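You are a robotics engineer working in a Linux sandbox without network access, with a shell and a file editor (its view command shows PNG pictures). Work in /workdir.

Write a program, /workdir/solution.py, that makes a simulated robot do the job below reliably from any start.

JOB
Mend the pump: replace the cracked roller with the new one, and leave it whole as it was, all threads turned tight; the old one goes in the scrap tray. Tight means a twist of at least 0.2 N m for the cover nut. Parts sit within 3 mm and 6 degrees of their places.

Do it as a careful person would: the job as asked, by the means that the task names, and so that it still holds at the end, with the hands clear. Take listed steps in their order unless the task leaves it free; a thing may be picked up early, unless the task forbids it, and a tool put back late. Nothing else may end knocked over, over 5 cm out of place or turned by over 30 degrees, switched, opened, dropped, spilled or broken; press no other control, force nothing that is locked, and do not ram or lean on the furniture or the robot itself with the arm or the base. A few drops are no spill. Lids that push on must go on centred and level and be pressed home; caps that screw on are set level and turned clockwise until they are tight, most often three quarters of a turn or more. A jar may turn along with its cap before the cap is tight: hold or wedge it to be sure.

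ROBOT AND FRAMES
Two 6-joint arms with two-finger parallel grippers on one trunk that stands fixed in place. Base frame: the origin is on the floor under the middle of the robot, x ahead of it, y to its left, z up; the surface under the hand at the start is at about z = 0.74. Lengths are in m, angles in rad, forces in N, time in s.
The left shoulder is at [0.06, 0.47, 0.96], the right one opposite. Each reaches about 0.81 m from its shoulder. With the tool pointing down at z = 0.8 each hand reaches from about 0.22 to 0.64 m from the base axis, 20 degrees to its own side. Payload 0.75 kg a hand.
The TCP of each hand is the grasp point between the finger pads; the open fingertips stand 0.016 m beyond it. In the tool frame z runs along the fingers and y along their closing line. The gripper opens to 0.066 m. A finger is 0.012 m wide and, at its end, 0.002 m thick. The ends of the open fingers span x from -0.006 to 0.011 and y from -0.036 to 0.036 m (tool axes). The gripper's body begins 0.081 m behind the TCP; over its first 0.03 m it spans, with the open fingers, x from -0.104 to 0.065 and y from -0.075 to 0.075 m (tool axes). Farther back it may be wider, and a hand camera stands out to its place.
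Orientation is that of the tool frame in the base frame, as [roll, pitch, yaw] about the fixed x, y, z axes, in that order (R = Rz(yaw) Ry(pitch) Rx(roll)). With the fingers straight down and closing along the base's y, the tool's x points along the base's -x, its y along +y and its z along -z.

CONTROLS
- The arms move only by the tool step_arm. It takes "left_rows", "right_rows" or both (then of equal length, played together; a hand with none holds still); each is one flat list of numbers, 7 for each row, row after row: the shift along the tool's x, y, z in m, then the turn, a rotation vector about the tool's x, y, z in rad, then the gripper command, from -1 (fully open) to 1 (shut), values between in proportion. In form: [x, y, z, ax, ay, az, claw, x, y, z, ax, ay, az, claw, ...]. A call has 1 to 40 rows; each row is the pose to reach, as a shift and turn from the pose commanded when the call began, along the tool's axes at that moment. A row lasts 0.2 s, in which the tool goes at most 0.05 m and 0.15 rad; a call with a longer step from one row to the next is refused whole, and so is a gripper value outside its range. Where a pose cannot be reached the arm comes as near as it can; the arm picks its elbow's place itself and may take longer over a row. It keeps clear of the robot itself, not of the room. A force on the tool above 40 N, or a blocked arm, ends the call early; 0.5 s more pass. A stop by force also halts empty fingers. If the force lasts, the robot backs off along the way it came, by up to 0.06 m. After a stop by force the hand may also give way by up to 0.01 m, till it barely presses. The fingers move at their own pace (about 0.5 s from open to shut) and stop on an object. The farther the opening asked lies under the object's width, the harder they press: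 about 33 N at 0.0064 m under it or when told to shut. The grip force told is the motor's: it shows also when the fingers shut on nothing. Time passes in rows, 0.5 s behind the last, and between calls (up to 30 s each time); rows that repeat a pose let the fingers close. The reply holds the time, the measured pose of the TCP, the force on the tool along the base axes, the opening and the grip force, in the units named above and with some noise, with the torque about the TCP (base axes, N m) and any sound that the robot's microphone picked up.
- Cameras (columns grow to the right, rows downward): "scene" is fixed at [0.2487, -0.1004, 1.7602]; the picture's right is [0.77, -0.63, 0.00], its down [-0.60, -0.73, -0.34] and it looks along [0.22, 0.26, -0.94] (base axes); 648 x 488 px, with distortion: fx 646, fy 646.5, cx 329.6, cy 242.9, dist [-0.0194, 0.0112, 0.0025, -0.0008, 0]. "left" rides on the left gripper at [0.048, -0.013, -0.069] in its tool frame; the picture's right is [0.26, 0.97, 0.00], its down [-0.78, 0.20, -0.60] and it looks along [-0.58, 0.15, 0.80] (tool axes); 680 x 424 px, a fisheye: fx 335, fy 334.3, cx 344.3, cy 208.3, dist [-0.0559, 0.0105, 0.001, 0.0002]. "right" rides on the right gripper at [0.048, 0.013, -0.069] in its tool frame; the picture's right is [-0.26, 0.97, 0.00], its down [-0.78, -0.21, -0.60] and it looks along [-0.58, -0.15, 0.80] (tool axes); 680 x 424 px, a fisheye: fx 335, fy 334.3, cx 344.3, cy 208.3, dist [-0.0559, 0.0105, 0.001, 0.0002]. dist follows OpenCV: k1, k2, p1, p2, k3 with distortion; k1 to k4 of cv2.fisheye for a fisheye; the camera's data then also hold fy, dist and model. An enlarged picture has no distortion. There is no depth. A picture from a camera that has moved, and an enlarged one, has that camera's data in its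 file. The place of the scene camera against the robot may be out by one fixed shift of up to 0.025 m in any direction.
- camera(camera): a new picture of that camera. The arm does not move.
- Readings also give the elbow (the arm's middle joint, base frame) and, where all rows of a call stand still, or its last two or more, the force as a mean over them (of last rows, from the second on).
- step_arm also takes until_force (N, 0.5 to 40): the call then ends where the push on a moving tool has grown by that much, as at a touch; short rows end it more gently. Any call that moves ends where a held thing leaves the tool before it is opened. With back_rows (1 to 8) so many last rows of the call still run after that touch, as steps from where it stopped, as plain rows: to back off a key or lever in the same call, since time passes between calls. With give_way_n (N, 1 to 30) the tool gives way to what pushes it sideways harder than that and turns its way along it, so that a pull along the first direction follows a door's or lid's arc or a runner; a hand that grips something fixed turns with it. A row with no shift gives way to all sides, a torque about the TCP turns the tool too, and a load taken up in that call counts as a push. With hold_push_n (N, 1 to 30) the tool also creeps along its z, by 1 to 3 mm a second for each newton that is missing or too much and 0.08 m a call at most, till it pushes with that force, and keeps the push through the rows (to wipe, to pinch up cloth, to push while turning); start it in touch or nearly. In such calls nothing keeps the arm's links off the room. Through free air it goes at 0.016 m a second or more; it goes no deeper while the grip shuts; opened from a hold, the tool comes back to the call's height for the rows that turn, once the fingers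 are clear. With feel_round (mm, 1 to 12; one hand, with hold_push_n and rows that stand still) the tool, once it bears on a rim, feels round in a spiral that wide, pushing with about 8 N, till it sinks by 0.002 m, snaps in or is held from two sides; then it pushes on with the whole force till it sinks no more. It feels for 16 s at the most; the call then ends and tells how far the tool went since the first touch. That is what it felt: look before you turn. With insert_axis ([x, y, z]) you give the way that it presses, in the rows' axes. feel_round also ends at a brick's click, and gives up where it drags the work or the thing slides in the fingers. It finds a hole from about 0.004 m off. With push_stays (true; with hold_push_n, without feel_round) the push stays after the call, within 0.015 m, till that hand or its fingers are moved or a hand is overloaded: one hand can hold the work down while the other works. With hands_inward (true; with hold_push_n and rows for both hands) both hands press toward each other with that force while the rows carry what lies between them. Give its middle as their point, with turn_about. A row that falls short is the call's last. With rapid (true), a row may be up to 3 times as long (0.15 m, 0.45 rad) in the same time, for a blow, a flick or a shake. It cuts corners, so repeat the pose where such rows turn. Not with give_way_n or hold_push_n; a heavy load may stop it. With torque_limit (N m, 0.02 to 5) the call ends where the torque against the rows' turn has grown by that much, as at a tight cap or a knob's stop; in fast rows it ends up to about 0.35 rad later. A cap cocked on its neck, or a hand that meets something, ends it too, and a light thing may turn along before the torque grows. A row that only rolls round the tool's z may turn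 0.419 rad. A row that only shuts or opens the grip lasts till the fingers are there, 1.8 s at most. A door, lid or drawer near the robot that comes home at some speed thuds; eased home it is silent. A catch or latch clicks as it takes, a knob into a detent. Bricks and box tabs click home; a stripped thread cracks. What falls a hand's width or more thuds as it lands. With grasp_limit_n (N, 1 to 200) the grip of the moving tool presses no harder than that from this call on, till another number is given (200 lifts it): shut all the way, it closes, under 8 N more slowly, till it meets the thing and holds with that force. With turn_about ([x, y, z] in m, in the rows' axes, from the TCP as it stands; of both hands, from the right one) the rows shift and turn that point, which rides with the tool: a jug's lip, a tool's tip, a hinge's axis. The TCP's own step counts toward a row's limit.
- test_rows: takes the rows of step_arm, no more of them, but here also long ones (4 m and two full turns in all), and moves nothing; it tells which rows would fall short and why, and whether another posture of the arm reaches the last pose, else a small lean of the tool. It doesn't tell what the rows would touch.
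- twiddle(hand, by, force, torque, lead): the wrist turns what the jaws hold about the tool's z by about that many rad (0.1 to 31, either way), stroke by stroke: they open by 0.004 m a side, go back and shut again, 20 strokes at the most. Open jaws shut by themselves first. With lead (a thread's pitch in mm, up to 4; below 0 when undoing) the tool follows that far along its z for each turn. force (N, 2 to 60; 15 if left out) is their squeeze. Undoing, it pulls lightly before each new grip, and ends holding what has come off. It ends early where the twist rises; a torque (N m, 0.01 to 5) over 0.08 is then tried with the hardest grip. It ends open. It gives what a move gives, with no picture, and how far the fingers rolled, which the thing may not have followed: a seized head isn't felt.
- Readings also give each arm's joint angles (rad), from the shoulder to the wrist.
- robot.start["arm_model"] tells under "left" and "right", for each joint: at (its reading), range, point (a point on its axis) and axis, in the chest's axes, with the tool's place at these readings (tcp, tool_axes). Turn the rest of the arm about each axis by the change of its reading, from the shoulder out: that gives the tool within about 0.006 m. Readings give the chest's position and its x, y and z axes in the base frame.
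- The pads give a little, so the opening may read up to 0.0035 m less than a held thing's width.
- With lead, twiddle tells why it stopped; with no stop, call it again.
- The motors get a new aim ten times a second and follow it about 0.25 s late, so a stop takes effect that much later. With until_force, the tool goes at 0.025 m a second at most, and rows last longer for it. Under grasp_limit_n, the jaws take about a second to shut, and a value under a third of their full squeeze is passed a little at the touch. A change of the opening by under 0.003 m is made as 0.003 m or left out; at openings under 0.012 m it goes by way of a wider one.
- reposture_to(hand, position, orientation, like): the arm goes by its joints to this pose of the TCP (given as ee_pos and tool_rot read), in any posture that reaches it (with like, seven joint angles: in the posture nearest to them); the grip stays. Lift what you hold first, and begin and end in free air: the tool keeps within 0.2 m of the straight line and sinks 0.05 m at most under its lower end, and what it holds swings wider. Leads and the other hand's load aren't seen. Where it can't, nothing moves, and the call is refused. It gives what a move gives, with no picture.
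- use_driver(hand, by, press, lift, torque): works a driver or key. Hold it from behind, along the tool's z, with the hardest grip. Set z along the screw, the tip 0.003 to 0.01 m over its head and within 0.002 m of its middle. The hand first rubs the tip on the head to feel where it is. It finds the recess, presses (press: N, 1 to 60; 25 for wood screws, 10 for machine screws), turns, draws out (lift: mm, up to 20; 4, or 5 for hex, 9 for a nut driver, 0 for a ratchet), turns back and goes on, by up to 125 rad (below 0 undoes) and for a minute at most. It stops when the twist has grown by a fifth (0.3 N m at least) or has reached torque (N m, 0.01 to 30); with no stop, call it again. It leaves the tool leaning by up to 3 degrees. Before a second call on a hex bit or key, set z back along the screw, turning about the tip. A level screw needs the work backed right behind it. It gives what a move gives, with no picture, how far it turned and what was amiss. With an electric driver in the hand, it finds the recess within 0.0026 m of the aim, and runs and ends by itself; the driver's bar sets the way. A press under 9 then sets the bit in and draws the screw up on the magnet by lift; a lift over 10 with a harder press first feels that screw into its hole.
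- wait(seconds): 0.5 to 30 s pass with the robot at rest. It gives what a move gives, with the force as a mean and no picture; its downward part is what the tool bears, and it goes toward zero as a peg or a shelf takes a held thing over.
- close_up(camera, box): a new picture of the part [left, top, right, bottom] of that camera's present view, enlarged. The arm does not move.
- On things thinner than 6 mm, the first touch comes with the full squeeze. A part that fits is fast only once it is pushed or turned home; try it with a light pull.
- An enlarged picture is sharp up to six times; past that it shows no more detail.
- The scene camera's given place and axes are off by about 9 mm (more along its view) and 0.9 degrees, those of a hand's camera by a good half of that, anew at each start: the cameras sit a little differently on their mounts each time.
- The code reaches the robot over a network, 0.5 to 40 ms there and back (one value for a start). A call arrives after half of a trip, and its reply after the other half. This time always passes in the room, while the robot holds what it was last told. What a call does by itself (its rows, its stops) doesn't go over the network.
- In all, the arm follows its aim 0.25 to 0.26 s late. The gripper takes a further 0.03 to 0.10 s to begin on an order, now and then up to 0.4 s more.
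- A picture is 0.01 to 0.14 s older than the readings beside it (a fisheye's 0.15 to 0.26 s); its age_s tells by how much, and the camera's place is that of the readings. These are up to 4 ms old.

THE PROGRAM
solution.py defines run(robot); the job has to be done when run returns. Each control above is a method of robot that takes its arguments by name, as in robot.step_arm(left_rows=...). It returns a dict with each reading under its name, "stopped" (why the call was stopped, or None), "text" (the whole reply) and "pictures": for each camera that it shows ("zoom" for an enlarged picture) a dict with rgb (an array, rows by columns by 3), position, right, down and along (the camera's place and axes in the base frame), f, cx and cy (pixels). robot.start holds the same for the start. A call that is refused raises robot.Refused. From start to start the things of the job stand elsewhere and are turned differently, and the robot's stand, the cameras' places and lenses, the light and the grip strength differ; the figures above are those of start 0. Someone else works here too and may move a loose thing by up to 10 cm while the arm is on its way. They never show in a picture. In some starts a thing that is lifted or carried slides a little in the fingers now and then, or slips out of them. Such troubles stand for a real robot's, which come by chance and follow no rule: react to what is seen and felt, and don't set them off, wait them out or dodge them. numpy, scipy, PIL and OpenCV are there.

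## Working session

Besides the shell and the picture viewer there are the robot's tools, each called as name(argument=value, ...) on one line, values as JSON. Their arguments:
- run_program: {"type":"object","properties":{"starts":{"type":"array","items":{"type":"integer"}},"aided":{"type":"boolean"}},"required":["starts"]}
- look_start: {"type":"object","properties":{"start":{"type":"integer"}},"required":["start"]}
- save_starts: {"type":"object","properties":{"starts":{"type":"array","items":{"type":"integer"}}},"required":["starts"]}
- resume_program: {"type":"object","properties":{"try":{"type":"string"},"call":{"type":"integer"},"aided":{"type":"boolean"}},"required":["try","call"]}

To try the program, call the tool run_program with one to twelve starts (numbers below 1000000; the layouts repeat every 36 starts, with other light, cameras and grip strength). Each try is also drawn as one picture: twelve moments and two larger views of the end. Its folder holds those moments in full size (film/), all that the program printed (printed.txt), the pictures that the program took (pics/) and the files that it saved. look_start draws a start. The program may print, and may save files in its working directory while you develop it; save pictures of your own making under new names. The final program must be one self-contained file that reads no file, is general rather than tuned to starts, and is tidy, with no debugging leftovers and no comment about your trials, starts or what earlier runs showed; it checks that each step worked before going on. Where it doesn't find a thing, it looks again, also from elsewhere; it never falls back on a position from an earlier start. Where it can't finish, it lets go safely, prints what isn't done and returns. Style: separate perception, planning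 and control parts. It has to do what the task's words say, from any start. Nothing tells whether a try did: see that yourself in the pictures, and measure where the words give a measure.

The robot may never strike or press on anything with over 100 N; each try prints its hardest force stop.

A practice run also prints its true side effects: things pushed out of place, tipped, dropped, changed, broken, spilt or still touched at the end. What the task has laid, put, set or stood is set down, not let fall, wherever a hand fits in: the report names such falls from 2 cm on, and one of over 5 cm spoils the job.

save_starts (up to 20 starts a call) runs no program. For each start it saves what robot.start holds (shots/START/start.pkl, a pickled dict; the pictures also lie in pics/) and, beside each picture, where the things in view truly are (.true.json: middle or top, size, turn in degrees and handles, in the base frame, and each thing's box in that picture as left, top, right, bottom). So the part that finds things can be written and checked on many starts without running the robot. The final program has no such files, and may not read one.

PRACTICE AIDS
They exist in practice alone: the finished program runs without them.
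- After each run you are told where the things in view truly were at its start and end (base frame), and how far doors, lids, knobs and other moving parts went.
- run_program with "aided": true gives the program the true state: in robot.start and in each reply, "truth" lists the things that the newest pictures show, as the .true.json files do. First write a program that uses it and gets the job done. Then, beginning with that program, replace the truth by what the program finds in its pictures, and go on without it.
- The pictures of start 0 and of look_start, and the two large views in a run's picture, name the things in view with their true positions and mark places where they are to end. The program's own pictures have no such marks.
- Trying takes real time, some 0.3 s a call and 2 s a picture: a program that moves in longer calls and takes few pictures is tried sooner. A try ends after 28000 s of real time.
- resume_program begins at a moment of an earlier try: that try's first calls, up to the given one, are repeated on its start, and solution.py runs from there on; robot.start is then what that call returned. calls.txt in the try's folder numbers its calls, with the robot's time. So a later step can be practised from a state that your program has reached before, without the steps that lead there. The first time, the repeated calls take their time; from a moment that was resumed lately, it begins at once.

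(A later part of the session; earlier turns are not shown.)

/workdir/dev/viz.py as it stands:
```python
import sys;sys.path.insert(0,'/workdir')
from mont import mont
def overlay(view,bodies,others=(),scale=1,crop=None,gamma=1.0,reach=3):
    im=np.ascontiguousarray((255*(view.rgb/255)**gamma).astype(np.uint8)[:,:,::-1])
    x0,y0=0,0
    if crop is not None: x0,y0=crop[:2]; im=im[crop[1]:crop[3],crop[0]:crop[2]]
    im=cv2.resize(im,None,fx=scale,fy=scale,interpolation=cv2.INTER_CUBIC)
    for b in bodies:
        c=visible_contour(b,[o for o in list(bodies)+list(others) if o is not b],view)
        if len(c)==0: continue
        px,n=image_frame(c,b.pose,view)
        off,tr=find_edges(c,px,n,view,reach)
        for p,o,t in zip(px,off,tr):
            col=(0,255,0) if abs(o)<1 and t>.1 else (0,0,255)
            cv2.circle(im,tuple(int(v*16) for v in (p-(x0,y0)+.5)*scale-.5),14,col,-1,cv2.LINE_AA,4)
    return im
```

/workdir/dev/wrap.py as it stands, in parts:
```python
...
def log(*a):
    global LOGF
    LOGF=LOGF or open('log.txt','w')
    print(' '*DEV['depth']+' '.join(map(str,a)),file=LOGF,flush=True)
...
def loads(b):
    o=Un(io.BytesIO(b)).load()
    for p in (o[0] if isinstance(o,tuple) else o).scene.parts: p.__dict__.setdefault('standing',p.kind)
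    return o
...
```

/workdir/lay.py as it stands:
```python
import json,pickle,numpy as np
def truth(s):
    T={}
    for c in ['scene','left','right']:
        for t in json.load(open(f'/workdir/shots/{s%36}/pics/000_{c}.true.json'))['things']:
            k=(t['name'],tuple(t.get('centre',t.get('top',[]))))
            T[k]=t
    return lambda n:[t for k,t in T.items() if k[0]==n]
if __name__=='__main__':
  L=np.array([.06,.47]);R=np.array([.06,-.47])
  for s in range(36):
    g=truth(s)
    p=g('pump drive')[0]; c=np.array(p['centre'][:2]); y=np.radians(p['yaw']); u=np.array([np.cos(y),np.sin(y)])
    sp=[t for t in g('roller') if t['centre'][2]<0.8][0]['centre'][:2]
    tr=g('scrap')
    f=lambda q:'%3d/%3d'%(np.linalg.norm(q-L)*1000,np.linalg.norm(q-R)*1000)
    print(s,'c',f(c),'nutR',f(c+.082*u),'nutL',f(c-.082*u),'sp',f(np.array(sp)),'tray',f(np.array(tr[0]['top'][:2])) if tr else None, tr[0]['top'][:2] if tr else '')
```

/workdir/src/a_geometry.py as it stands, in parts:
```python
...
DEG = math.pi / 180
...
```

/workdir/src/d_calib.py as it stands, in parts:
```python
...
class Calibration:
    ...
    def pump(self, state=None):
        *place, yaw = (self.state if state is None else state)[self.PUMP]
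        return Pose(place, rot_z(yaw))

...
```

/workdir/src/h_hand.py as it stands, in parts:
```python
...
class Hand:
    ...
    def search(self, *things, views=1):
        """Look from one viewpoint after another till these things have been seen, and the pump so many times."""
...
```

```bash
cd /workdir && cat src/e_scene.py dev/wrap.py lg.sh sm.sh
```

```text
# ============================================================================ perception: what lies where

PUMP, BENCH = "pump", "bench"
LANDMARKS = (NUT, COVER, CAP)
PADS = np.array([0.0, 0.0, 9 * MM])
PLAINLY = 0.72


class Mishap(Exception):
    """A step did not go as planned."""


@dataclass(eq=False)
class Part:
    """A loose thing, with its pose in the frame of its bearer: the pump, the bench, an arm or None (unknown).

    seat is its place in the pump, entry the height at which it meets its pin or stud on the way
    there, and heading the side of it, in its own frame, on which the hand's camera is to be.
    """
    name: str
    kind: Kind
    seat: Pose = None
    entry: float = 0.0
    heading: float = 270 * DEG
    bearer: object = None
    pose: Pose = None

    def __post_init__(self):
        self.standing = self.kind

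    @property
    def lying(self):
        return self.kind is not self.standing

    @property
    def lost(self):
        return self.bearer is None and self.pose is not None

    @property
    def flat_sided(self):
        return self.kind.symmetry == math.pi

    def square_up(self):
        """The fingers centre a held thing between them, and turn one with flat sides in line with them."""
        turn = wrap(self.pose.inverse().yaw - self.heading, math.pi) if self.flat_sided else 0.0
        self.pose = self.pose.shifted(self.pose.p * (0, -1, 0)) @ Pose().spun(turn)

    def fitted(self):
        self.kind, self.bearer, self.pose = self.standing, PUMP, self.seat
        return self


def spot(x, y, z):
    return Pose(np.array([x, y, z]) * MM)


def rounds(doubt, view, point):
    """Search ranges for a fit, from wide enough for this doubt down to two pixels."""
    pixels = 3 * math.sqrt(np.linalg.eigvalsh(doubt[:3, :3]).max()) * view.focal[0] / norm(point - view.pose.p)
    first = float(np.clip(pixels, 8, 22))
    return (first, *np.geomspace(first, 2, 4 + int(first / 6)), 2)


class Scene:
    """What is known of the pump, its parts and the bare board. The see_ methods read the newest picture."""

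    def __init__(self, robot, calibration):
        self.robot, self.calibration = robot, calibration
        self.arm = self.view = self.pump = None
        self.floor = np.zeros(GRID.shape[:2], np.float32)
        self.nuts = [Part(f"{name} cover nut", NUT, spot(side * STUD_X, 0, 100), STUD_TOP * MM, math.pi).fitted()
                     for name, side in (("left", -1), ("right", 1))]
        self.cover = Part("cover", COVER, spot(0, 0, 95), STUD_TOP * MM, math.pi).fitted()
        self.cap = Part("shaft cap", CAP, spot(0, 0, 133), SHAFT_TOP * MM).fitted()
        self.plate = Part("roller plate", PLATE, spot(0, 0, 112), SHAFT_TOP * MM).fitted()
        self.spare = Part("new roller", ROLLER, entry=PIN_TOP * MM)
        self.cracked = Part("cracked roller", CRACKED_ROLLER, entry=PIN_TOP * MM)
        self.tray = Part("scrap tray", TRAY)
        self.parts = [*self.nuts, self.cover, self.cap, self.plate, self.spare, self.cracked, self.tray]

    @property
    def level(self):
        return self.calibration.pump().p[2]

    @property
    def pump_height(self):
        """The top of the pump, with any lost part taken to be in it."""
        return max([SHAFT_TOP * MM] + [(part.seat if part.lost else part.pose).p[2] + part.kind.height * MM
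                                       for part in self.parts if part.bearer == PUMP or part.lost and part.seat])

    def frame(self, bearer):
        return self.pump if bearer == PUMP else Pose() if bearer == BENCH else bearer.pose

    def pose_of(self, part):
        return self.frame(part.bearer) @ part.pose

    def put(self, part, bearer, pose):
        part.bearer, part.pose = bearer, self.frame(bearer).inverse() @ pose

    def held_by(self, arm):
        return next((part for part in self.parts if part.bearer is arm), None)

    def pump_solids(self, but=None):
        """The drive and what sits in it; the shiny parts, which have play, only hide things."""
        return DRIVE.solids + [replace(prism.moved(*part.pose.p / MM), weight=prism.weight * (part.kind in LANDMARKS))
                               for part in self.parts for prism in part.kind.prisms
                               if part.bearer == PUMP and part is not but]

    def loose_bodies(self, bearers, but=None):
        return [Body(part.kind.solids, self.pose_of(part)) for part in self.parts
                if part.bearer in bearers and part is not but]

    def fingers(self):
        return Body(finger_hulls(self.arm.opening), self.arm.pose)

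    def hiders(self, but=None):
        pump = [Body(self.pump_solids(but), self.pump)] if self.pump else []
        return [self.fingers(), *pump, *self.loose_bodies((BENCH, self.arm), but)]

    def see_mount(self, arm, earlier):
        """Find how the camera sits on the hand; tells how well the fingertips showed.

        They show best against the lightest background of this picture and the earlier ones, which it joins.
        """
        picture = self.robot.close_up(camera=arm.side, box=[180, 40, 510, 370])["pictures"]["zoom"]
        earlier.append(picture["rgb"])
        view = View({**picture, "rgb": np.max(earlier, axis=0)}, arm.read_pose.inverse() @ camera_pose(picture))
        mount, fit = fit_mount([view], arm.opening)
        return fit.share, mount

    def look(self, arm, aside=None):
        """Take a picture and tell whether the pump shows in it. aside is a part whose place in it is in doubt."""
        picture = self.robot.camera(camera=arm.side)["pictures"][arm.side]
        self.arm, self.view = arm, View(picture, self.calibration.camera(arm.side, arm.q))
        seen = self.see_pump(aside)
        if self.pump:
            votes = Chart(self.view, self.level, self.hiders()).layer("board", 0)
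            near = np.linalg.norm(GRID - self.view.pose.p[:2], axis=2) < 1.3 * (self.view.pose.p[2] - self.level)
            self.floor = np.where(near & (np.abs(votes) > 0.5), votes, self.floor)
        return seen

    def see_pump(self, aside):
        """Fit the pump where it stood; if it is not there, wherever its colours show."""
        calibration = self.calibration
        state, doubt = calibration.state, calibration.doubt
        for shift, turn, pose in self.pump_guesses():
            calibration.doubt_pump(shift, turn, pose)
            if self.fit_pump(aside, 200 if pose else 60):
                return True
            calibration.state, calibration.doubt = state, doubt
        return False

    def pump_guesses(self):
        if self.pump:
            yield 0.7 * MM, 0.5 * DEG, None
            yield 5 * MM, 3 * DEG, None
        yaw = self.pump.yaw if self.pump else -math.pi / 2
        chart = Chart(self.view, self.level, [self.fingers(), *self.loose_bodies((self.arm,))])
        for score, pose in chart.match(DRIVE, count=2):
            if score > 0.25:
                yield 15 * MM, 6 * DEG, Pose(pose.p, rot_z(yaw + wrap(pose.yaw - yaw, math.pi)))

    def fit_pump(self, aside, least):
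        arm, view, guess = self.arm, self.view, self.calibration.pump()
        pivot = guess((0, 0, 0.1))
        slopes, doubt = self.calibration.expectation(arm.side, arm.q, pivot)
        others = [self.fingers(), *self.loose_bodies((BENCH, arm))]
        if aside and aside.bearer == PUMP:
            others.append(Body(aside.kind.solids, guess @ aside.pose))
        fit = fit_body(Body(self.pump_solids(aside), guess), others, [view], doubt, pivot, rounds(doubt, view, pivot))
        if fit.share < 0.68 or fit.count < least or fit.surprise(doubt) > 35:
            return False
        self.calibration.learn(slopes, doubt, fit)
        seen = view.pose.inverse() @ fit.pose
        view.pose = self.calibration.camera(arm.side, arm.q)
        self.pump = view.pose @ seen
        return True

    def fit_part(self, part, pose, doubt, pivot, least=0.6):
        """The fit of a part that shows near this pose or, more plainly, somewhat farther off; else None."""
        symmetry = part.kind.symmetry
        turnable = (part.lying or 0 < symmetry < math.pi) and part.bearer in (BENCH, None)
        turns = np.arange(-5, 5) * symmetry / 10 if turnable else [0]
        hiders = self.hiders(part)
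        for doubt, least in ((doubt, least), (9 * doubt, PLAINLY)):
            fit = max((fit_body(Body(part.kind.solids, pose.spun(turn)), hiders, [self.view], doubt, pivot,
                                rounds(doubt, self.view, pivot)) for turn in turns), key=lambda fit: fit.count)
            if fit.share > least and fit.count >= 20 and fit.surprise(doubt) < 30:
                return fit
        return None

    def fit_resting(self, part, pose, least=0.6):
        top = pose((0, 0, part.kind.height * MM))
        slack = 1.5 * MM + 0.015 * norm(top - self.view.pose.p)
        doubt = spread(np.array([slack, slack, 1.2 * MM]), np.array([0.3, 0.3, 4]) * DEG)
        return self.fit_part(part, Pose([*pose.p[:2], self.level], rot_z(pose.yaw)), doubt, top, least)

    def fit_anywhere(self, part):
        """Search the picture for a thing on the board; one that has been lost may lie on its side."""
        chart, was = Chart(self.view, self.level, self.hiders(part)), part.kind
        for part.kind in filter(None, (part.standing, part.pose and part.standing.lying)):
            fits = [self.fit_resting(part, pose, PLAINLY)
                    for score, pose in chart.match(part.kind, self.board() - 1.0, count=5)
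                    if score > (0.65 if part.lying else 0.4)]
            fits = [fit for fit in fits if fit and fit.count >= 60]
            if fits:
                return max(fits, key=lambda fit: fit.count)
        part.kind = was
        return None

    def see_on_bench(self, part):
        """Measure the place of a thing on the board, even if it has been moved or has fallen."""
        known = part.bearer == BENCH
        fit = known and self.fit_resting(part, part.pose) or self.fit_anywhere(part)
        if fit:
            turn = wrap(part.pose.yaw - fit.pose.yaw) if known else 0.0
            self.put(part, BENCH, fit.pose.spun(turn - wrap(turn, part.kind.symmetry) if part.kind.symmetry else 0))
        return bool(fit)

    def see_scrap(self):
        """Whether the cracked roller's brown shows in the tray."""
        brown = Chart(self.view, self.level, [self.fingers()]).layer("brown", 22) > 0.3
        inside = TRAY.solids[0].distance(self.tray.pose.inverse()(cell_points(self.level)[brown]) / MM) < 0
        if inside.sum() * CELL ** 2 > (12 * MM) ** 2:
            self.cracked.bearer = self.tray
        return self.cracked.bearer is self.tray

    def see_loose(self, part):
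        return self.see_on_bench(part) or (part is self.cracked and self.see_scrap())

    def see_in_hand(self, part):
        """Measure how a thing sits in the fingers."""
        part.square_up()
        tool, twist = self.arm.pose, 0.05 if part.flat_sided else 1.2
        doubt = spread(np.array([1.5, 0.5, 1.5]) * MM, np.array([0.7, 2, twist]) * DEG, tool.R)
        fit = self.fit_part(part, self.pose_of(part), doubt, tool(PADS))
        if fit:
            self.put(part, self.arm, fit.pose)
        return bool(fit)

    def see_on_pump(self, part):
        """How far a part lies from its seat, along the pump's axes; None if it does not show there."""
        pose = self.pose_of(part)
        doubt = spread(np.array([0.8, 0.8, 2.5]) * MM, np.array([0.7, 0.7, 2]) * DEG)
        fit = self.fit_part(part, pose, doubt, pose((0, 0, part.kind.height * MM)))
        return fit and self.pump.inverse()(fit.pose.p) - part.seat.p

    def see_rollers(self):
        """Find how the rotor stands and which of its rollers is the worn, brown one."""
        chart = Chart(self.view, self.level, [self.fingers()])
        face = np.column_stack([circle(7.5, 12), np.full(12, 112)])

        def likeness(turn):
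            return np.mean([chart.vote(tint, self.pump((face + (*pin, 0)) * MM @ rot_z(turn).T))
                            for tint, pin in zip(("brown", "light", "light"), PINS)])

        turn = max(np.arange(-180, 180, 3) * DEG, key=likeness)
        if likeness(turn) < 0.4:
            return False
        kinds = (CRACKED_ROLLER, ROLLER, ROLLER)
        rotor = [solid.moved(*pin, 82) for kind, pin in zip(kinds, PINS) for solid in kind.solids]
        fit = fit_body(Body(rotor, self.pump @ Pose().spun(turn)), [self.fingers(), Body(DRIVE.solids, self.pump)],
                       [self.view], spread(0.5 * MM, np.array([0.1, 0.1, 6]) * DEG), self.pump((0, 0, 0.112)),
                       (12, 8, 5, 3, 2, 2))
        if fit.share < 0.6:
            return False
        rotor = Pose().spun((self.pump.inverse() @ fit.pose).yaw)
        self.cracked.seat, *sound = (rotor @ spot(*pin, 82) for pin in PINS)
        self.spare.seat = self.cracked.fitted().seat
        self.parts += [Part("roller", ROLLER, seat).fitted() for seat in sound]
        self.plate.seat = self.plate.seat.spun(wrap(rotor.yaw, PLATE.symmetry))
        return True

    def board(self):
        """The cells of the grid that lie on the board."""
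        bare = ndimage.binary_opening(self.floor > 0, iterations=3)
        labels, count = ndimage.label(bare)
        sizes = ndimage.sum(bare, labels, np.arange(count + 1))
        cells = np.argwhere(sizes[labels] > 0.1 * sizes.max())[:, ::-1].astype(np.int32)
        board = np.zeros(bare.shape, np.uint8)
        if len(cells):
            cv2.fillConvexPoly(board, cv2.convexHull(cells), 1)
        return board > 0
import pickle,time,traceback,io,os
np.set_printoptions(precision=1,suppress=True,linewidth=200)
LOGF=None;DEV=dict(job=None,n=0,truth=None,depth=0,sends=[])
def log(*a):
    global LOGF
    LOGF=LOGF or open('log.txt','w')
    print(' '*DEV['depth']+' '.join(map(str,a)),file=LOGF,flush=True)
KINDS={k:v for k,v in list(globals().items()) if isinstance(v,Kind)}
KINDS.update({k+'.lying':v.lying for k,v in KINDS.items() if v.lying})
CLASSES={k:v for k,v in list(globals().items()) if isinstance(v,type) and v.__module__==Pose.__module__}
class Pk(pickle.Pickler):
    def persistent_id(s,o):
        if o is DEV.get('robot'): return 'robot'
        if isinstance(o,View): return 'none'
        if isinstance(o,dict) and 'text' in o and 'time_s' in o: return 'reply'
        if isinstance(o,Kind): return [k for k,v in KINDS.items() if v is o][0]
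        if isinstance(o,type) and CLASSES.get(o.__name__) is o: return o.__name__
class Un(pickle.Unpickler):
    def persistent_load(s,k): return {'robot':DEV.get('robot'),'none':None,'reply':{'time_s':0}}.get(k) if k in('robot','none','reply') else KINDS.get(k) or globals()[k]
def _red(s,o):
    if CLASSES.get(type(o).__name__) is type(o) and not isinstance(o,(Kind,View)):
        import copyreg
        return copyreg._reconstructor,(type(o),object,None),o.__dict__
    return NotImplemented
Pk.reducer_override=_red
def dumps(o):
    b=io.BytesIO();Pk(b).dump(o);return b.getvalue()
def loads(b):
    o=Un(io.BytesIO(b)).load()
    for p in (o[0] if isinstance(o,tuple) else o).scene.parts: p.__dict__.setdefault('standing',p.kind)
    return o
def nm(a):
    if isinstance(a,Part): return a.name+('' if a.kind is a.standing else '(lying)')
    if isinstance(a,tuple): return ' '.join(map(nm,a))
    if isinstance(a,Pose): return str(a.p*1000)
    if isinstance(a,np.ndarray): return str(a*1000)
    if isinstance(a,float): return '%.4f'%a
    if isinstance(a,(int,str,bool,np.bool_)) or a is None: return str(a)
    return '.'
def now(): return max(h.arm.reply['time_s'] for h in (DEV['job'].left,DEV['job'].right))
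def true_pump():
    p=[a for a in DEV['truth'] or [] if a['name']=='pump drive']
    if p: DEV['tp']=Pose(p[0]['centre'][:2]+[.75],rot_z(p[0]['yaw']*DEG))
    return DEV.get('tp')
def truth_of(part):
    sc=DEV['job'].scene
    if not DEV['truth'] or not true_pump() or part.bearer is None or not sc.pump or isinstance(part.bearer,Part): return ''
    n={'cover':'pump cover','new roller':'roller'}.get(part.name,'cover nut' if part.kind is NUT else part.name)
    c=[a for a in DEV['truth'] if a['name']==n and 'centre' in a]
    if not c: return ''
    e=sc.pump.inverse()@sc.pose_of(part);T=DEV['tp'].inverse()
    a=min(c,key=lambda a:norm(T(a['centre'])-e.p));p=T(a['centre'])-UP*a['size'][2]/2
    return 'TRUE %s y%d t%d | est %s y%d t%.1f'%((p*1000).round(0),wrap(a['yaw']*DEG-DEV['tp'].yaw)/DEG,a['tilt'],e.p*1000,e.yaw/DEG,angle_between(e.axis,UP)/DEG)
def traced(cls,names,result=False):
    for n in names.split():
        def make(f,n):
            def g(s,*a,**k):
                if not result: log('>',n,*map(nm,a),'t=%.0f'%now())
                DEV['depth']+=1;t=time.process_time()
                try: r=f(s,*a,**k)
                finally: DEV['depth']-=1
                if result: log('=',n,*map(nm,a),'->',nm(r),*(['cpu %.1f'%(time.process_time()-t)] if time.process_time()-t>2 else []),*([truth_of(a[0])] if a and isinstance(a[0],Part) else []))
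                return r
            return g
        setattr(cls,n,make(getattr(cls,n),n))
_fit=fit_body
def fit_body(body,*a,**k):
    f=_fit(body,*a,**k);DEV.setdefault('fits',[]).append(f);return f
def fitinfo(f,change=True): return '%.2f/%d'%(f.share,f.count)+(' d%s %s'%(f.change[:3]*1000,f.change[3:]/DEG) if change else '')
_fp=Scene.fit_part
def _fit_part(s,*a):
    DEV['fits']=[];r=_fp(s,*a);log('. fit',a[0].name,fitinfo(max(DEV['fits'],key=lambda f:f.count)));return r
Scene.fit_part=_fit_part
_look=Scene.look
def _l(s,arm,aside=None):
    DEV['n']+=1;DEV['fits']=[];before=dumps((DEV['job'],aside,arm))
    rob=s.robot;got={}
    class Tap:
        def camera(_,camera): got.update(rob.camera(camera=camera));DEV['truth']=got.get('truth',DEV['truth']);return got
    s.robot=Tap()
    try: r=_look(s,arm,aside)
    finally: s.robot=rob
    if DEV['n']==1: log(list(got))
    pic=dict(got['pictures'][arm.side]);pic['rgb']=cv2.imencode('.png',np.asarray(pic['rgb'],np.uint8))[1]
    if DEV.get('record',True): pickle.dump(dict(job=before,reply={**arm.reply,'truth':DEV['truth'],'pictures':{arm.side:pic}}),open('look%03d.pkl'%DEV['n'],'wb'))
    log('# look',DEV['n'],r,len(DEV['fits']),*[fitinfo(max(DEV['fits'],key=lambda f:f.count))] if DEV['fits'] else []);return r
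Scene.look=_l
_send=Arm.send
def _s(s,aims,*a,**k):
    try: return _send(s,aims,*a,**k)
    finally:
        r=s.reply;DEV['sends'].append((s.side,r['time_s'],s.aim,s.q,s.force,s.torque,0*s.ways,s.ways,s.opening));DEV['truth']=r.get('truth',DEV['truth'])
        if r['stopped'] or r.get('heard') or 'out of reach' in r['text']: log('! t=%.1f'%r['time_s'],r['stopped'],r.get('heard'),'out of reach' in r['text'],'w %.1f'%(s.opening*1000),'F',s.force)
Arm.send=_s
_settle=Arm.settle
def _st(s,T,*a,**k):
    t=s.reply['time_s']
    try: return _settle(s,T,*a,**k)
    finally:
        d=difference(s.pose,T)
        if norm(d[:2])>k.get('within',.6*MM) or DEV.get('all'): log('~ settle %.0fs'%(s.reply['time_s']-t),d[:3]*1000,d[3:]/DEG)
Arm.settle=_st
_move=Arm.move
def _mv(s,T,step=.03,rest=2,free=True):
    _move(s,T,step,rest,free)
    if step<=.003: log('v off',(s.pose.p-T.p)*1000,'z %.1f'%((s.pose.p[2]-DEV['job'].scene.pump.p[2])*1000),'F',s.force,'w %.1f'%(s.opening*1000))
Arm.move=_mv
_sk=Arm.sink
def _sink(s,d):
    a=s.pose;_sk(s,d);log('v sink %.1f'%(d*1000),(s.pose.p-a.p)*1000,'z %.1f'%((s.pose.p[2]-DEV['job'].scene.pump.p[2])*1000),'F',s.force)
Arm.sink=_sink
_dr=Arm.drag
def _drag(s,d):
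    a=s.pose;n=len(DEV['sends']);_dr(s,d);log('v drag',d*1000,(s.pose.p-a.p)*1000,'steps',len(DEV['sends'])-n,'F',[int(norm(x[4])) for x in DEV['sends'][n:]],'tilt %.1f'%(angle_between(s.pose.axis,a.axis)/DEG))
Arm.drag=_drag
_tw=Hand.twist_after
def _twist(s,t):
    r=_tw(s,t);DEV.setdefault('tw',[]).append(r);return r
Hand.twist_after=_twist
_wr=Hand.wring
def _wring(s,idle):
    DEV['tw']=[];r=_wr(s,idle);log('twists idle %.3f'%idle,' '.join('%d'%(100*(t-idle)) for t in DEV['tw']));return r
Hand.wring=_wring
traced(Hand,'search take_from_pump take_from_bench set_down park put_in_pump unscrew run_down tighten tow_pump draw_off stand_up find get_clear')
traced(Hand,'wring nut_height offset_from_seat hold lower',True)
traced(Scene,'see_on_bench see_in_hand see_rollers see_scrap',True)
traced(Planner,'parking tow scrap_pose turning_place',True)
_sm=Scene.see_mount
def _m(s,arm,e):
    r=_sm(s,arm,e);log('mount %.2f'%r[0]);return r
Scene.see_mount=_m
_steps=Job.steps
def _stp(s):
    def mk(i,name,f):
        def g():
            open('step%02d.pkl'%i,'wb').write(dumps(s)) if not os.path.exists('step%02d.pkl'%i) else 0
            log('STEP',i,name,'t=%.1f'%now())
            try: return f()
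            except Exception as e: log('MISHAP',repr(e),'t=%.0f'%now());raise
        return name,g
    return [mk(i,*x) for i,x in enumerate(_steps(s))][DEV.get('first',0):DEV.get('last',99)]
Job.steps=_stp
def run(robot):
    DEV['robot']=robot;DEV['truth']=robot.start.get('truth')
    try:
        if DEV.get('resume'):
            job=loads(open('/workdir/runs/%s/step%02d.pkl'%(DEV['resume'],DEV['first']),'rb').read())
            for h in (job.left,job.right): h.arm.read(robot.start)
        else: job=Job(robot)
        DEV['job']=job;job.run();log('END t=%.0f'%now())
    except Exception: log(traceback.format_exc());print('CRASH')
    pickle.dump(DEV['sends'],open('sends.pkl','wb'))
#!/bin/bash
# compact log of a run: lg.sh NNN [from pattern]
d=$(ls -d /workdir/runs/$1* | head -1); sed -n "/${2:-STEP}/,\$p" $d/log.txt | grep -v '\. fit\|# look\|v off\|v sink\|twists\|~ settle' | cut -c1-160 | head -${3:-60}
#!/bin/bash
# compact summary of a run call: sm.sh NNN
for d in /workdir/runs/$1_start*; do echo "== $(basename $d) $(tail -1 $d/log.txt | cut -c1-80)"; awk '/^STEP/{s=$2} /MISHAP|Traceback|Error|lower.*False|see_in_hand.*False|! t=/&&!/torque grew| pop | snap /{sub(/^ +/,"");sub(/; the commanded pose is now the measured one/,"");print "  ["s"] L"NR" "substr($0,1,150)} /= wring/{w=w" "$5} END{print "  wring"w}' $d/log.txt; done
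```

```bash
cd /workdir && for s in 44 64 71 65 47 63; do echo == $s; grep -n 'STEP 1 \|STEP 14\|v drag\|= tow\|> tow_pump\|! t=.*force' runs/036_start$s/log.txt | cut -c1-260; done
```

```text
== 44
22:STEP 1 bring the pump within reach t=26.9
23:= tow [417.1  68.8 749.8] -> left cover nut [-29.5  29.8   0. ]
24:> tow_pump left cover nut [-29.5  29.8   0. ] t=27
27: v drag [-29.5  29.8   0. ] [-30.2  28.4   0.4] steps 13 F [11, 17, 24, 23, 23, 25, 23, 22, 23, 23, 23, 23, 24] tilt 1.9
29:= tow [417.1  68.8 749.8] -> None
30:= tow [417.1  68.8 749.8] -> None
476:STEP 14 leave the pump near its place t=1233.3
477:> tow_pump left cover nut [  4.7 -41.5   0. ] t=1233
480: ! t=1257.9 stopped in row 1 (left hand): the force on the tool passed its limit at 40 N (the readings are from after the stop); the commanded pose is now the measured one None False w 22.3 F [-4.3  5.3  3.5]
481: v drag [  4.7 -41.5   0. ] [  9.2 -14.7  -4.6] steps 12 F [9, 15, 21, 29, 34, 32, 30, 32, 33, 29, 39, 7] tilt 4.2
== 64
21:STEP 1 bring the pump within reach t=27.4
22:= tow [488.1 138.8 746. ] -> left cover nut [-36.3  26.6   0. ]
23:> tow_pump left cover nut [-36.3  26.6   0. ] t=27
26: v drag [-36.3  26.6   0. ] [-37.5  27.1   0.8] steps 14 F [14, 21, 23, 22, 22, 23, 22, 23, 22, 23, 22, 23, 21, 21] tilt 2.1
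28:= tow [488.1 138.8 746. ] -> None
29:= tow [488.1 138.8 746. ] -> None
475:STEP 14 leave the pump near its place t=1360.3
476:> tow_pump left cover nut [ 22.1 -39.7  -0. ] t=1360
479: ! t=1378.1 stopped in row 1 (left hand): the force on the tool passed its limit at 42 N (the readings are from after the stop); the commanded pose is now the measured one None False w 24.0 F [ 1.7 -1.9  5.2]
480: v drag [ 22.1 -39.7  -0. ] [ 1.9 -1.6 -1.2] steps 6 F [12, 18, 29, 32, 36, 5] tilt 3.5
== 71
33:STEP 1 bring the pump within reach t=37.0
34:= tow [417.1  68.2 745.2] -> left cover nut [-29.9  29.5   0. ]
35:> tow_pump left cover nut [-29.9  29.5   0. ] t=37
38: v drag [-29.9  29.5   0. ] [-33.5  29.6   0.5] steps 13 F [12, 19, 21, 22, 21, 21, 22, 22, 21, 21, 21, 22, 21] tilt 1.7
40:= tow [417.1  68.2 745.2] -> None
41:= tow [417.1  68.2 745.2] -> None
530:STEP 14 leave the pump near its place t=1426.5
531:> tow_pump left cover nut [  0.4 -47.1  -0. ] t=1426
534: ! t=1450.1 stopped in row 1 (left hand): the force on the tool passed its limit at 40 N (the readings are from after the stop); the commanded pose is now the measured one None False w 24.0 F [-5.5  6.   0.5]
535: v drag [  0.4 -47.1  -0. ] [ 7.6 -9.9 -5.6] steps 11 F [5, 11, 17, 23, 28, 31, 31, 32, 31, 32, 8] tilt 4.2
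== 65
22:STEP 1 bring the pump within reach t=35.2
23:= tow [413.5  31.2 746.9] -> right cover nut [-13.7  22.1   0. ]
24:> tow_pump right cover nut [-13.7  22.1   0. ] t=35
28: v drag [-13.7  22.1   0. ] [-35.9   9.7   0.2] steps 8 F [17, 20, 19, 22, 21, 18, 19, 20] tilt 1.5
30:= tow [413.5  31.2 746.9] -> None
31:= tow [413.5  31.2 746.9] -> None
452:STEP 14 leave the pump near its place t=1204.2
== 47
21:STEP 1 bring the pump within reach t=32.6
22:= tow [482.9 131.4 748.2] -> None
23:= tow [482.9 131.4 748.2] -> None
24:= tow [482.9 131.4 748.2] -> None
457:STEP 14 leave the pump near its place t=1222.6
== 63
27:STEP 1 bring the pump within reach t=35.8
28:= tow [387.3  77.4 749.8] -> right cover nut [-8.7 11.   0. ]
29:> tow_pump right cover nut [-8.7 11.   0. ] t=36
32: v drag [-8.7 11.   0. ] [-18.    9.7   8.7] steps 7 F [16, 26, 27, 27, 27, 29, 18] tilt 2.7
34:= tow [387.3  77.4 749.8] -> None
35:= tow [387.3  77.4 749.8] -> None
634:STEP 14 leave the pump near its place t=1491.2
```

```bash
cd /workdir && sed -n 165,200p runs/036_start48/log.txt | cut -c1-200; cat runs/036_start64/printed.txt | tail -30
```

```text
 # look 35 True 1 0.92/276 d[0.3 0.1 0.1] [0.  0.  0.1]
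 # look 36 True 1 0.90/209 d[-0.4 -0.5  0.2] [ 0.   0.1 -0.1]
 = hold roller plate -> None TRUE [  0.   0. 112.] y0 t0 | est [ -0.5   0.  112. ] y0 t0.0
 > draw_off roller plate t=528
  v off [ 0.1 -0.2 -2.4] z 136.5 F [ 1.4 -0.1 -3.3] w 21.0
  v off [ 0.2 -0.2  0. ] z 141.5 F [ 2.2 -1.8 -1.9] w 21.0
  v off [ 0.2  0.5 -1.2] z 150.3 F [ 2.9 -2.2 -3.7] w 21.0
  v off [-0.   0.8  0.8] z 161.0 F [ 0.6 -0.7 -3.7] w 22.2
  v off [-0.7  0.4 -1. ] z 170.0 F [ 0.3 -1.8 -3. ] w 20.8
> park roller plate t=536
 = parking roller plate None -> [327.  342.  752.3] TRUE [  0.   0. 136.] y-4 t3 | est [ -1.2  -0.5 148.2] y0 t0.0
 > set_down roller plate [326.8 342.2 774.1] t=536
  v off [ 1.  -2.1  1.9] z 23.6 F [-5.3 -3.4 22.9] w 21.0
  v off [ 1.2 -2.5  2.3] z 22.0 F [-5.1 -3.8 22.6] w 21.0
  v off [ 1.4 -2.3  3.2] z 20.9 F [-4.5 -4.1 23.7] w 21.0
  v off [ 1.6 -2.4  3.2] z 18.9 F [-3.5 -4.  23.4] w 21.0
  v off [ 1.6 -2.4  4. ] z 17.7 F [-6.7 -3.1 33.9] w 21.0
  v off [ 1.6 -2.3  6. ] z 17.6 F [-8.4 -1.3 37.4] w 21.0
  ! t=555.3 stopped in row 2 (left hand): the force on the tool passed its limit at 40 N (the readings are from after the stop); the commanded pose is now the measured one None False w 21.0 F [-1.1  0
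 # look 37 False 2 0.00/0 d[0. 0. 0.] [0. 0. 0.]
  . fit roller plate 0.93/197 d[-0.3  0.1 -2.2] [0.  0.1 8.4]
 = see_on_bench roller plate -> True TRUE [-257.   78.   -0.] y-55 t0 | est [-256.9   78.5   -2.6] y-55 t0.1
STEP 7 put the cracked roller in the scrap tray t=558.6
# look 38 True 1 0.94/287 d[0.1 0.5 0.2] [-0.  0.  0.]
= see_rollers -> True
> take_from_pump cracked roller t=565
 # look 39 True 1 0.89/271 d[ 0.1 -0.3  0.5] [ 0.   0.  -0.1]
 # look 40 True 1 0.86/189 d[-0.4 -0.6  0.6] [ 0.  -0.  -0.2]
 = hold cracked roller -> None TRUE [  0. -25.  82.] y0 t0 | est [ -0. -25.  82.] y0 t0.0
 > draw_off cracked roller t=578
  v off [ 0.3 -0.2 -1. ] z 118.5 F [ 2.9 -3.  -1.4] w 20.8
  v off [-0.3  0.7 -3.1] z 125.4 F [ 1.7 -1.5 -2.5] w 20.8
  v off [0.2 0.3 0.4] z 135.8 F [ 1.2 -1.6 -1.6] w 20.8
  v off [0.3 0.2 0.5] z 146.4 F [ 0.7  0.1 -2.3] w 20.8
  v off [ 0.3  0.1 -0.3] z 156.0 F [ 1.5 -1.  -2.6] w 20.8
= scrap_pose cracked roller -> None TRUE [  0. -25. 123.] y0 t0 | est [  0.  -24.7 123.5] y0 t0.1
The pump is mended and closed, and the cracked roller is in the scrap tray.
```

```bash
cd /workdir && cat > dev/t46.py <<'E'
import pickle,sys,numpy as np
np.set_printoptions(precision=1,suppress=True,linewidth=200)
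for s,ts in ((44,(40,60,1245,1259)),(64,(40,60,1370,1379)),(71,(1438,1451))):
    S=pickle.load(open('/workdir/runs/036_start%d/sends.pkl'%s,'rb'))
    print('==',s)
    for a,b in zip(ts[::2],ts[1::2]):
        for x in S:
            if a<x[1]<b and x[8]<0.03: print('%.1f'%x[1],'F',x[4],'T',np.round(x[5]*10,0),'lead',(x[2]-x[3])*1000,'w %.1f'%(x[8]*1000))
        print()
E
python3 dev/t46.py; grep -h -i 'pump drive' runs/036_start64/*.txt | head -5 | cut -c1-300; ls runs/036_start64 | grep -v 'look\|step'
```

```text
== 44
42.0 F [-4.3  4.4  1.4] T [ 0. -2. -0.] lead [-1.  11.9 -2.9  0.8 -1.1  1.8] w 24.4
42.7 F [ 7.  -8.5 -2.6] T [ 1.  2. -1.] lead [ -2.2 -21.2  18.4   1.2  -1.9   0.3] w 24.4
43.4 F [ 12.1 -10.7  -6.3] T [ 1.  0. -0.] lead [ -2.3 -23.8  22.7   1.   10.2  -1.9] w 24.4
44.1 F [ 16.3 -15.9  -8.1] T [-0.  0.  1.] lead [ -0.9 -23.3  21.3  -2.6  26.2  -4.3] w 24.4
44.9 F [ 15.7 -16.3  -7.9] T [-1. -1.  1.] lead [  2.2 -24.3  23.1  -4.5  26.2  -8.8] w 24.4
45.6 F [ 15.9 -15.2  -9. ] T [-0.  0.  0.] lead [  0.9 -23.2  21.8  -4.   25.4 -12.3] w 24.4
46.3 F [ 15.9 -17.2  -9.1] T [0. 0. 1.] lead [ -2.4 -23.2  22.   -6.1  24.5  -9.2] w 24.4
47.0 F [ 14.2 -16.5  -9.9] T [-0.  0.  1.] lead [ -2.  -24.8  24.3  -6.9  25.5  -8.5] w 24.4
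47.7 F [ 15.  -14.3  -8.4] T [-1.  0. -0.] lead [ -2.  -24.7  24.4  -6.1  23.6  -2. ] w 24.2
48.5 F [ 15.3 -15.6  -8.6] T [-0.  1.  0.] lead [ -2.4 -24.5  23.4  -6.5  25.3   1.7] w 24.1
49.2 F [ 15.8 -15.2  -9.7] T [0. 0. 0.] lead [ -2.5 -22.2  21.   -6.4  25.4   3.5] w 24.1
49.9 F [ 15.6 -15.2  -8.4] T [-0.  1. -0.] lead [ -3.5 -24.8  24.5  -4.6  26.   -0.5] w 24.1
50.6 F [ 14.5 -16.3  -9.1] T [ 0.  0. -0.] lead [ -2.7 -25.2  25.   -6.7  25.2  -2.7] w 24.1
51.3 F [ 15.1 -15.7 -10.3] T [-1.  2.  0.] lead [ -3.  -23.4  22.7  -6.7  25.7  -3.1] w 24.1

1249.2 F [-1.3  0.9  5.1] T [ 1. -2. -0.] lead [-1.3 11.   4.6 -0.9 -2.   3.3] w 24.1
1249.9 F [-5.4  6.1  4.5] T [-1. -1. -0.] lead [ 7.6 15.4 -8.8  0.7 -6.6  6.1] w 24.1
1250.6 F [-7.9 10.8  7.8] T [-1. -0. -0.] lead [ 13.7  16.4 -10.6   1.  -19.3   6.2] w 24.1
1251.3 F [-11.5  15.3  10.5] T [-1.  2. -0.] lead [ 19.4  19.  -15.3   1.9 -27.4   6.7] w 24.1
1252.0 F [-16.1  20.4  14.8] T [-0.  1.  0.] lead [ 22.1  22.4 -21.7   8.8 -32.4   3.5] w 24.1
1252.8 F [-18.6  23.5  17.7] T [-0.  2. -1.] lead [ 27.2  25.  -26.4  10.2 -39.3   2.2] w 24.1
1253.5 F [-16.   23.8  14.4] T [ 2.  2. -0.] lead [ 29.9  20.4 -26.3  11.6 -39.8  -0.5] w 24.3
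1254.2 F [-15.8  23.1  13.1] T [2. 1. 0.] lead [ 34.5  20.3 -30.7  11.7 -37.3   2.2] w 24.2
1254.9 F [-17.2  24.4  12. ] T [ 2.  1. -0.] lead [ 37.9  18.7 -32.1  14.9 -37.   -0.5] w 24.1
1255.6 F [-17.3  26.   11.4] T [2. 1. 0.] lead [ 43.   15.7 -32.1  14.4 -40.1   0.9] w 24.1
1256.4 F [-13.6  25.    6.3] T [-7. -1. -1.] lead [ 46.2  13.9 -31.6  16.7 -36.5  11.4] w 22.9
1257.1 F [-20.1  32.   12.1] T [-8. -3. -2.] lead [ 47.4  18.6 -37.4  18.8 -39.9  19. ] w 22.4
1257.9 F [-4.3  5.3  3.5] T [-14. -11.  -1.] lead [0. 0. 0. 0. 0. 0.] w 22.3

== 64
40.6 F [11.5 -8.9  0.2] T [-0.  2.  0.] lead [ -1.8 -13.1   5.5   0.3  14.6   0.8] w 24.5
41.3 F [ 17.1 -13.7  -0.9] T [-0.  0.  0.] lead [ -2.1 -15.5   9.5   0.1  28.6   0.2] w 24.5
42.0 F [ 18.8 -14.5  -3.4] T [-1. -1.  1.] lead [ -1.9 -22.   20.3  -0.4  27.3  -1.5] w 24.5
42.8 F [ 17.9 -13.3  -5. ] T [-0.  1.  0.] lead [ -2.7 -21.4  19.7   0.4  28.7  -4.7] w 24.5
43.5 F [ 17.6 -14.2  -3.2] T [-0.  0.  0.] lead [ -2.3 -20.1  17.9   1.2  33.1  -3.1] w 24.5
44.2 F [ 19.1 -13.3  -2.3] T [-0.  0.  0.] lead [ -2.3 -20.2  17.3   0.9  35.9  -3.1] w 24.5
45.0 F [ 17.9 -13.8  -1.9] T [-1.  0.  0.] lead [ -2.6 -20.   17.9   1.4  33.1  -3.6] w 24.5
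45.7 F [ 19.  -14.1  -2.9] T [-0. -0.  1.] lead [ -2.2 -19.6  17.6   1.4  33.   -3.4] w 24.5
46.4 F [ 18.2 -13.   -2.7] T [-1.  0.  1.] lead [ -2.7 -20.5  18.8   1.9  30.7  -4.2] w 24.5
47.1 F [ 19.2 -13.9  -2.4] T [-0.  0.  0.] lead [ -2.3 -20.5  19.9   1.6  31.7  -3.7] w 24.5
47.9 F [ 17.2 -14.   -3.6] T [-2.  1.  0.] lead [ -2.6 -19.4  18.    2.2  28.6  -2.4] w 24.5
48.6 F [ 18.3 -14.1  -3.3] T [-1.  0.  0.] lead [ -2.4 -19.5  18.1   1.   30.4  -4.7] w 24.5
49.3 F [ 17.7 -12.6  -3. ] T [-1.  0. -0.] lead [ -3.4 -21.   20.4   2.9  30.   -0.8] w 24.3
50.1 F [ 17.6 -12.5  -3.9] T [-0.  0. -0.] lead [ -3.5 -17.6  15.2   3.3  31.9  -3.3] w 24.0

1373.6 F [ 1.4 -0.4 -0.5] T [4. 0. 0.] lead [  2.2 -11.5  -4.9   0.6   2.6   1.4] w 24.0
1374.3 F [-9.   7.5  5.6] T [-1. -1.  0.] lead [  7.4  18.3 -14.7  -2.4  -0.6   7.5] w 24.0
1375.0 F [-12.8  10.3   8.4] T [-0.  0. -0.] lead [ 10.3  23.5 -22.9  -2.2  -5.6   9.6] w 24.0
1375.8 F [-20.2  16.3  13.3] T [ 1.  2. -0.] lead [ 14.   21.7 -21.1  -0.8 -23.6   8. ] w 24.0
1376.5 F [-22.2  18.8  15.2] T [ 1.  1. -0.] lead [ 18.1  24.4 -26.5  -1.3 -33.3   9.6] w 24.0
1377.2 F [-25.4  20.9  16.9] T [ 2.  2. -0.] lead [ 21.2  27.7 -33.2   0.4 -40.1   8.1] w 24.0
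1378.1 F [ 1.7 -1.9  5.2] T [2. 2. 0.] lead [0. 0. 0. 0. 0. 0.] w 24.0

== 71
1441.4 F [ 1.  -1.   0.3] T [-0.  4. -0.] lead [  1.2 -12.8  -3.1   0.4  -1.1  -2.3] w 24.0
1442.2 F [-3.3  4.6  1.7] T [-3.  2. -0.] lead [  7.3  20.  -16.8   2.1   6.   -4. ] w 24.0
1442.9 F [-6.3  9.1  3.6] T [-0. -2. -0.] lead [ 13.4  22.5 -21.3   5.2   0.2   1.6] w 24.0
1443.7 F [-9.6 13.3  5.7] T [-1. -1. -0.] lead [ 19.9  23.4 -22.9   6.1 -10.2   5.1] w 24.0
1444.4 F [-12.7  17.   10.6] T [ 0.  0. -0.] lead [ 25.7  23.9 -24.5   8.2 -21.7   3.4] w 24.0
1445.1 F [-14.3  21.5  12.4] T [ 1.  1. -0.] lead [ 32.3  26.9 -29.8   8.4 -27.6   6.3] w 24.0
1445.9 F [-15.9  23.5  13.5] T [ 2.  1. -0.] lead [ 36.5  24.1 -29.4  11.8 -32.    4.1] w 24.3
1446.6 F [-16.4  23.9  12. ] T [ 2.  1. -0.] lead [ 41.5  22.1 -30.7  12.2 -31.8   5.1] w 24.3
1447.3 F [-16.3  25.2  12.8] T [ 2.  1. -1.] lead [ 45.6  19.4 -30.9  15.2 -34.7   7.2] w 24.3
1448.1 F [-16.2  25.4  10.7] T [ 2.  1. -0.] lead [ 50.1  20.  -35.1  17.8 -34.4   1.7] w 24.3
1448.9 F [-15.1  26.6  10. ] T [ 2.  2. -0.] lead [ 53.7  16.7 -32.6  20.3 -37.5   0.5] w 24.3
1450.1 F [-5.5  6.   0.5] T [-15.  -6.  -1.] lead [0. 0. 0. 0. 0. 0.] w 24.0

calls.txt
film
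film.png
log.txt
pics
printed.txt
sends.pkl
solution.py
```

```bash
cd /workdir && sed -n 1,200p dev/off.py; cat > dev/t47.py <<'E'
import off,glob,pickle
from off import *
off.LOGF=open('/dev/null','w')
for s in (44,64,71,65,63,47):
    print('==',s); last=None
    for f in sorted(glob.glob('/workdir/runs/036_start%d/look*.pkl'%s)):
        d=pickle.load(open(f,'rb')); job,aside,arm=loads(d['job'])
        p=[a for a in d['reply']['truth'] or [] if a['name']=='pump drive']
        if not p or not job.scene.pump: continue
        t=np.array([*np.array(p[0]['centre'][:2])*1000,p[0]['yaw']])
        e=np.array([*job.scene.pump.p[:2]*1000,job.scene.pump.yaw/DEG])
        n=int(f[-7:-4])
        if last is None or np.abs(t-last).max()>1.5 or n%40==0 or n<9: print(n,'true',t,'est(before)',e); last=t
E
cd dev && python3 t47.py
```

```text
import glob,pickle,sys,os
for _f in sorted(glob.glob('/workdir/src/*.py'))+['/workdir/dev/viz.py','/workdir/dev/wrap.py']:
    exec(compile(open(_f).read(),_f,'exec'))
from lay import truth
LOGF=sys.stdout;DEV['record']=False
class Fake:
    Refused=KeyError
    def __init__(s,reply): s.start=s.reply=reply
    def camera(s,camera): return s.reply
def at_start(s):
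    st=pickle.load(open(f'/workdir/shots/{s}/start.pkl','rb'));DEV['robot']=Fake(st);j=DEV['job']=Job(DEV['robot']);return j,st
def replay(run,n,look=True):
    d=pickle.load(open(glob.glob('/workdir/runs/%s*/look%03d.pkl'%(run,n))[0],'rb'));r=d['reply']
    for p in r['pictures'].values(): p['rgb']=cv2.imdecode(p['rgb'],-1)
    DEV['robot']=Fake(r);j,aside,arm=loads(d['job']);DEV['job']=j
    if look: j.scene.look(arm,aside)
    return j,j.scene
def show(sc,scale=1,crop=None):
    H=sc.hiders();return overlay(sc.view,H[1:],H[:1],scale,crop)
== 44
2 true [423.  76. -64.] est(before) [415.9  67.4 -66.7]
3 true [423.  76. -64.] est(before) [416.9  69.6 -65.4]
4 true [423.  76. -64.] est(before) [417.1  68.8 -65.5]
5 true [423.  76. -64.] est(before) [418.3  68.9 -65.5]
6 true [406. 109. -54.] est(before) [396.7  99.8 -59.6]
7 true [406. 109. -54.] est(before) [403.7 102.7 -54.9]
8 true [406. 109. -54.] est(before) [403.2 103.2 -55. ]
12 true [405. 107. -55.] est(before) [402.9 102.  -55.5]
40 true [405. 108. -55.] est(before) [403.7 101.3 -55.9]
80 true [405. 108. -55.] est(before) [411.  109.5 -54.3]
== 64
2 true [503. 145. -46.] est(before) [492.4 138.3 -45.9]
3 true [503. 145. -46.] est(before) [490.1 141.2 -46.1]
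4 true [503. 145. -46.] est(before) [488.1 138.8 -46.5]
5 true [503. 145. -46.] est(before) [487.7 139.5 -46.3]
6 true [472. 176. -40.] est(before) [454.1 170.2 -43.2]
7 true [472. 176. -40.] est(before) [458.8 171.8 -40.6]
8 true [472. 176. -40.] est(before) [459.9 171.7 -40.4]
11 true [472. 174. -41.] est(before) [459.5 170.9 -41.1]
40 true [471. 175. -41.] est(before) [459.2 171.  -41.3]
80 true [472. 175. -41.] est(before) [464.9 178.6 -40.1]
== 71
2 true [429.  73. -69.] est(before) [419.8  68.  -69.1]
3 true [429.  73. -69.] est(before) [418.1  68.6 -69.6]
4 true [429.  73. -69.] est(before) [416.8  68.1 -69.9]
5 true [429.  73. -69.] est(before) [417.4  67.7 -69.8]
6 true [429.  73. -69.] est(before) [417.1  68.2 -69.9]
7 true [429.  73. -69.] est(before) [417.7  69.6 -69.8]
8 true [414. 108. -56.] est(before) [395.1 103.7 -60.7]
13 true [413. 106. -57.] est(before) [405.  105.9 -57.1]
40 true [413. 106. -57.] est(before) [404.5 104.5 -57.3]
80 true [414. 107. -57.] est(before) [415.4 114.9 -55.3]
== 65
2 true [ 411.   33. -114.] est(before) [ 409.4   33.6 -116.1]
3 true [ 411.   33. -114.] est(before) [ 413.7   30.6 -114.7]
4 true [ 411.   33. -114.] est(before) [ 412.9   30.1 -114.8]
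5 true [ 411.   33. -114.] est(before) [ 413.3   29.4 -115. ]
6 true [ 411.   33. -114.] est(before) [ 413.5   31.2 -114.7]
7 true [ 411.   33. -114.] est(before) [ 413.4   31.5 -114.7]
8 true [ 390.   33. -127.] est(before) [ 394.9   30.6 -128.7]
40 true [ 389.   34. -127.] est(before) [ 390.9   32.6 -127.5]
80 true [ 389.   35. -127.] est(before) [ 388.    30.9 -127.3]
== 63
2 true [382.  79. -60.] est(before) [380.2  77.3 -62.7]
3 true [382.  79. -60.] est(before) [384.6  77.  -61.1]
4 true [382.  79. -60.] est(before) [385.5  76.4 -61.2]
5 true [382.  79. -60.] est(before) [386.7  75.9 -60.9]
6 true [382.  79. -60.] est(before) [387.3  77.4 -60.9]
7 true [382.  79. -60.] est(before) [387.6  77.3 -60.8]
8 true [370.  84. -65.] est(before) [374.7  88.8 -65.9]
40 true [369.  83. -66.] est(before) [373.9  80.8 -66.1]
80 true [369.  83. -66.] est(before) [368.6  76.  -66.8]
== 47
3 true [ 486.  133. -101.] est(before) [ 474.4  135.3 -101.9]
4 true [ 486.  133. -101.] est(before) [485.3 133.9 -99.7]
5 true [ 486.  133. -101.] est(before) [ 482.9  131.4 -100.3]
6 true [ 486.  133. -101.] est(before) [ 482.8  131.7 -100.1]
7 true [ 485.  132. -101.] est(before) [ 483.   132.  -100.1]
8 true [ 485.  132. -101.] est(before) [ 482.2  131.7 -100.7]
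11 true [ 483.  131. -102.] est(before) [ 481.1  130.7 -101.5]
40 true [ 483.  132. -102.] est(before) [ 483.1  134.1 -102. ]
80 true [ 483.  132. -102.] est(before) [ 483.   133.5 -101.4]
```

```bash
cd /workdir && cat > dev/t48.py <<'E'
import glob,re,numpy as np
seqs=[]
for f in glob.glob('/workdir/runs/0[23]6_start*/log.txt'):
    cur=None
    for l in open(f):
        if '> set_down' in l: cur=[f.split('/')[-2],l.split()[2]];seqs.append(cur)
        elif 'v off' in l and cur is not None:
            m=re.search(r'z ([-\d.]+) F \[(.*?)\]',l);cur.append((float(m[1]),float(m[2].split()[2])))
        elif '~' not in l: cur=None
first=[s[2][1] for s in seqs if len(s)>2];last=[s[-1][1] for s in seqs if len(s)>2]
print(len(seqs),'first',np.percentile(first,[0,5,50,95,99,100]),'last',np.percentile(last,[0,5,50,95,99,100]))
print('steps',np.bincount([len(s)-2 for s in seqs]))
for s in seqs:
    if max(x[1] for x in s[2:])>16: print(s)
E
python3 dev/t48.py
```

```text
163 first [-2.5   -0.28   2.     9.19  18.756 22.9  ] last [-0.8    2.07   9.8   20.77  28.684 37.4  ]
steps [  0   0  27 112  17   5   1   0   0   1]
['026_start91', 'left', (22.9, 7.4), (22.8, 14.9), (22.8, 23.8)]
['026_start91', 'roller', (22.7, 4.3), (22.5, 7.5), (22.3, 19.1)]
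['036_start63', 'roller', (30.4, 22.6), (29.3, 20.3), (27.7, 20.9), (26.0, 22.1), (24.8, 22.7), (23.6, 21.9), (21.7, 21.9), (20.6, 23.9), (20.5, 28.0)]
['026_start83', 'right', (23.1, 2.9), (22.9, 14.9), (22.9, 16.6)]
['036_start48', 'shaft', (18.4, 0.5), (15.0, 1.1), (14.5, 6.8), (14.4, 14.1), (14.3, 18.1)]
['036_start48', 'roller', (23.6, 22.9), (22.0, 22.6), (20.9, 23.7), (18.9, 23.4), (17.7, 33.9), (17.6, 37.4)]
['026_start98', 'right', (23.5, 14.1), (23.5, 16.9)]
['026_start98', 'shaft', (17.7, 6.3), (17.5, 20.1), (17.5, 24.9)]
['026_start107', 'left', (21.5, 2.8), (21.3, 15.5), (21.2, 25.4)]
['026_start107', 'roller', (22.4, 9.2), (22.3, 11.5), (22.1, 20.0)]
['036_start65', 'roller', (23.8, 6.8), (23.6, 16.6), (23.4, 20.8)]
['026_start96', 'shaft', (18.8, 1.7), (17.7, 9.9), (17.6, 17.9)]
['036_start60', 'right', (22.2, 4.0), (22.1, 15.7), (22.0, 19.3)]
['036_start60', 'new', (38.9, 16.4), (38.8, 19.1)]
['026_start99', 'shaft', (18.3, 5.2), (18.3, 11.1), (18.2, 20.5)]
['036_start62', 'right', (21.1, 11.0), (20.9, 25.0), (20.8, 29.8)]
['036_start50', 'cover', (83.3, 2.9), (83.1, 16.3), (83.1, 20.5)]
['036_start50', 'cracked', (32.4, 6.2), (32.3, 8.9), (32.3, 18.3)]
['036_start71', 'shaft', (18.6, 4.7), (18.5, 11.3), (18.3, 18.7)]
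['036_start71', 'new', (32.6, 4.4), (32.4, 10.8), (32.2, 21.3)]
['026_start101', 'shaft', (19.7, 9.0), (19.7, 10.9), (19.6, 18.1)]
['026_start90', 'shaft', (18.4, 4.2), (18.3, 12.6), (18.2, 21.2)]
```

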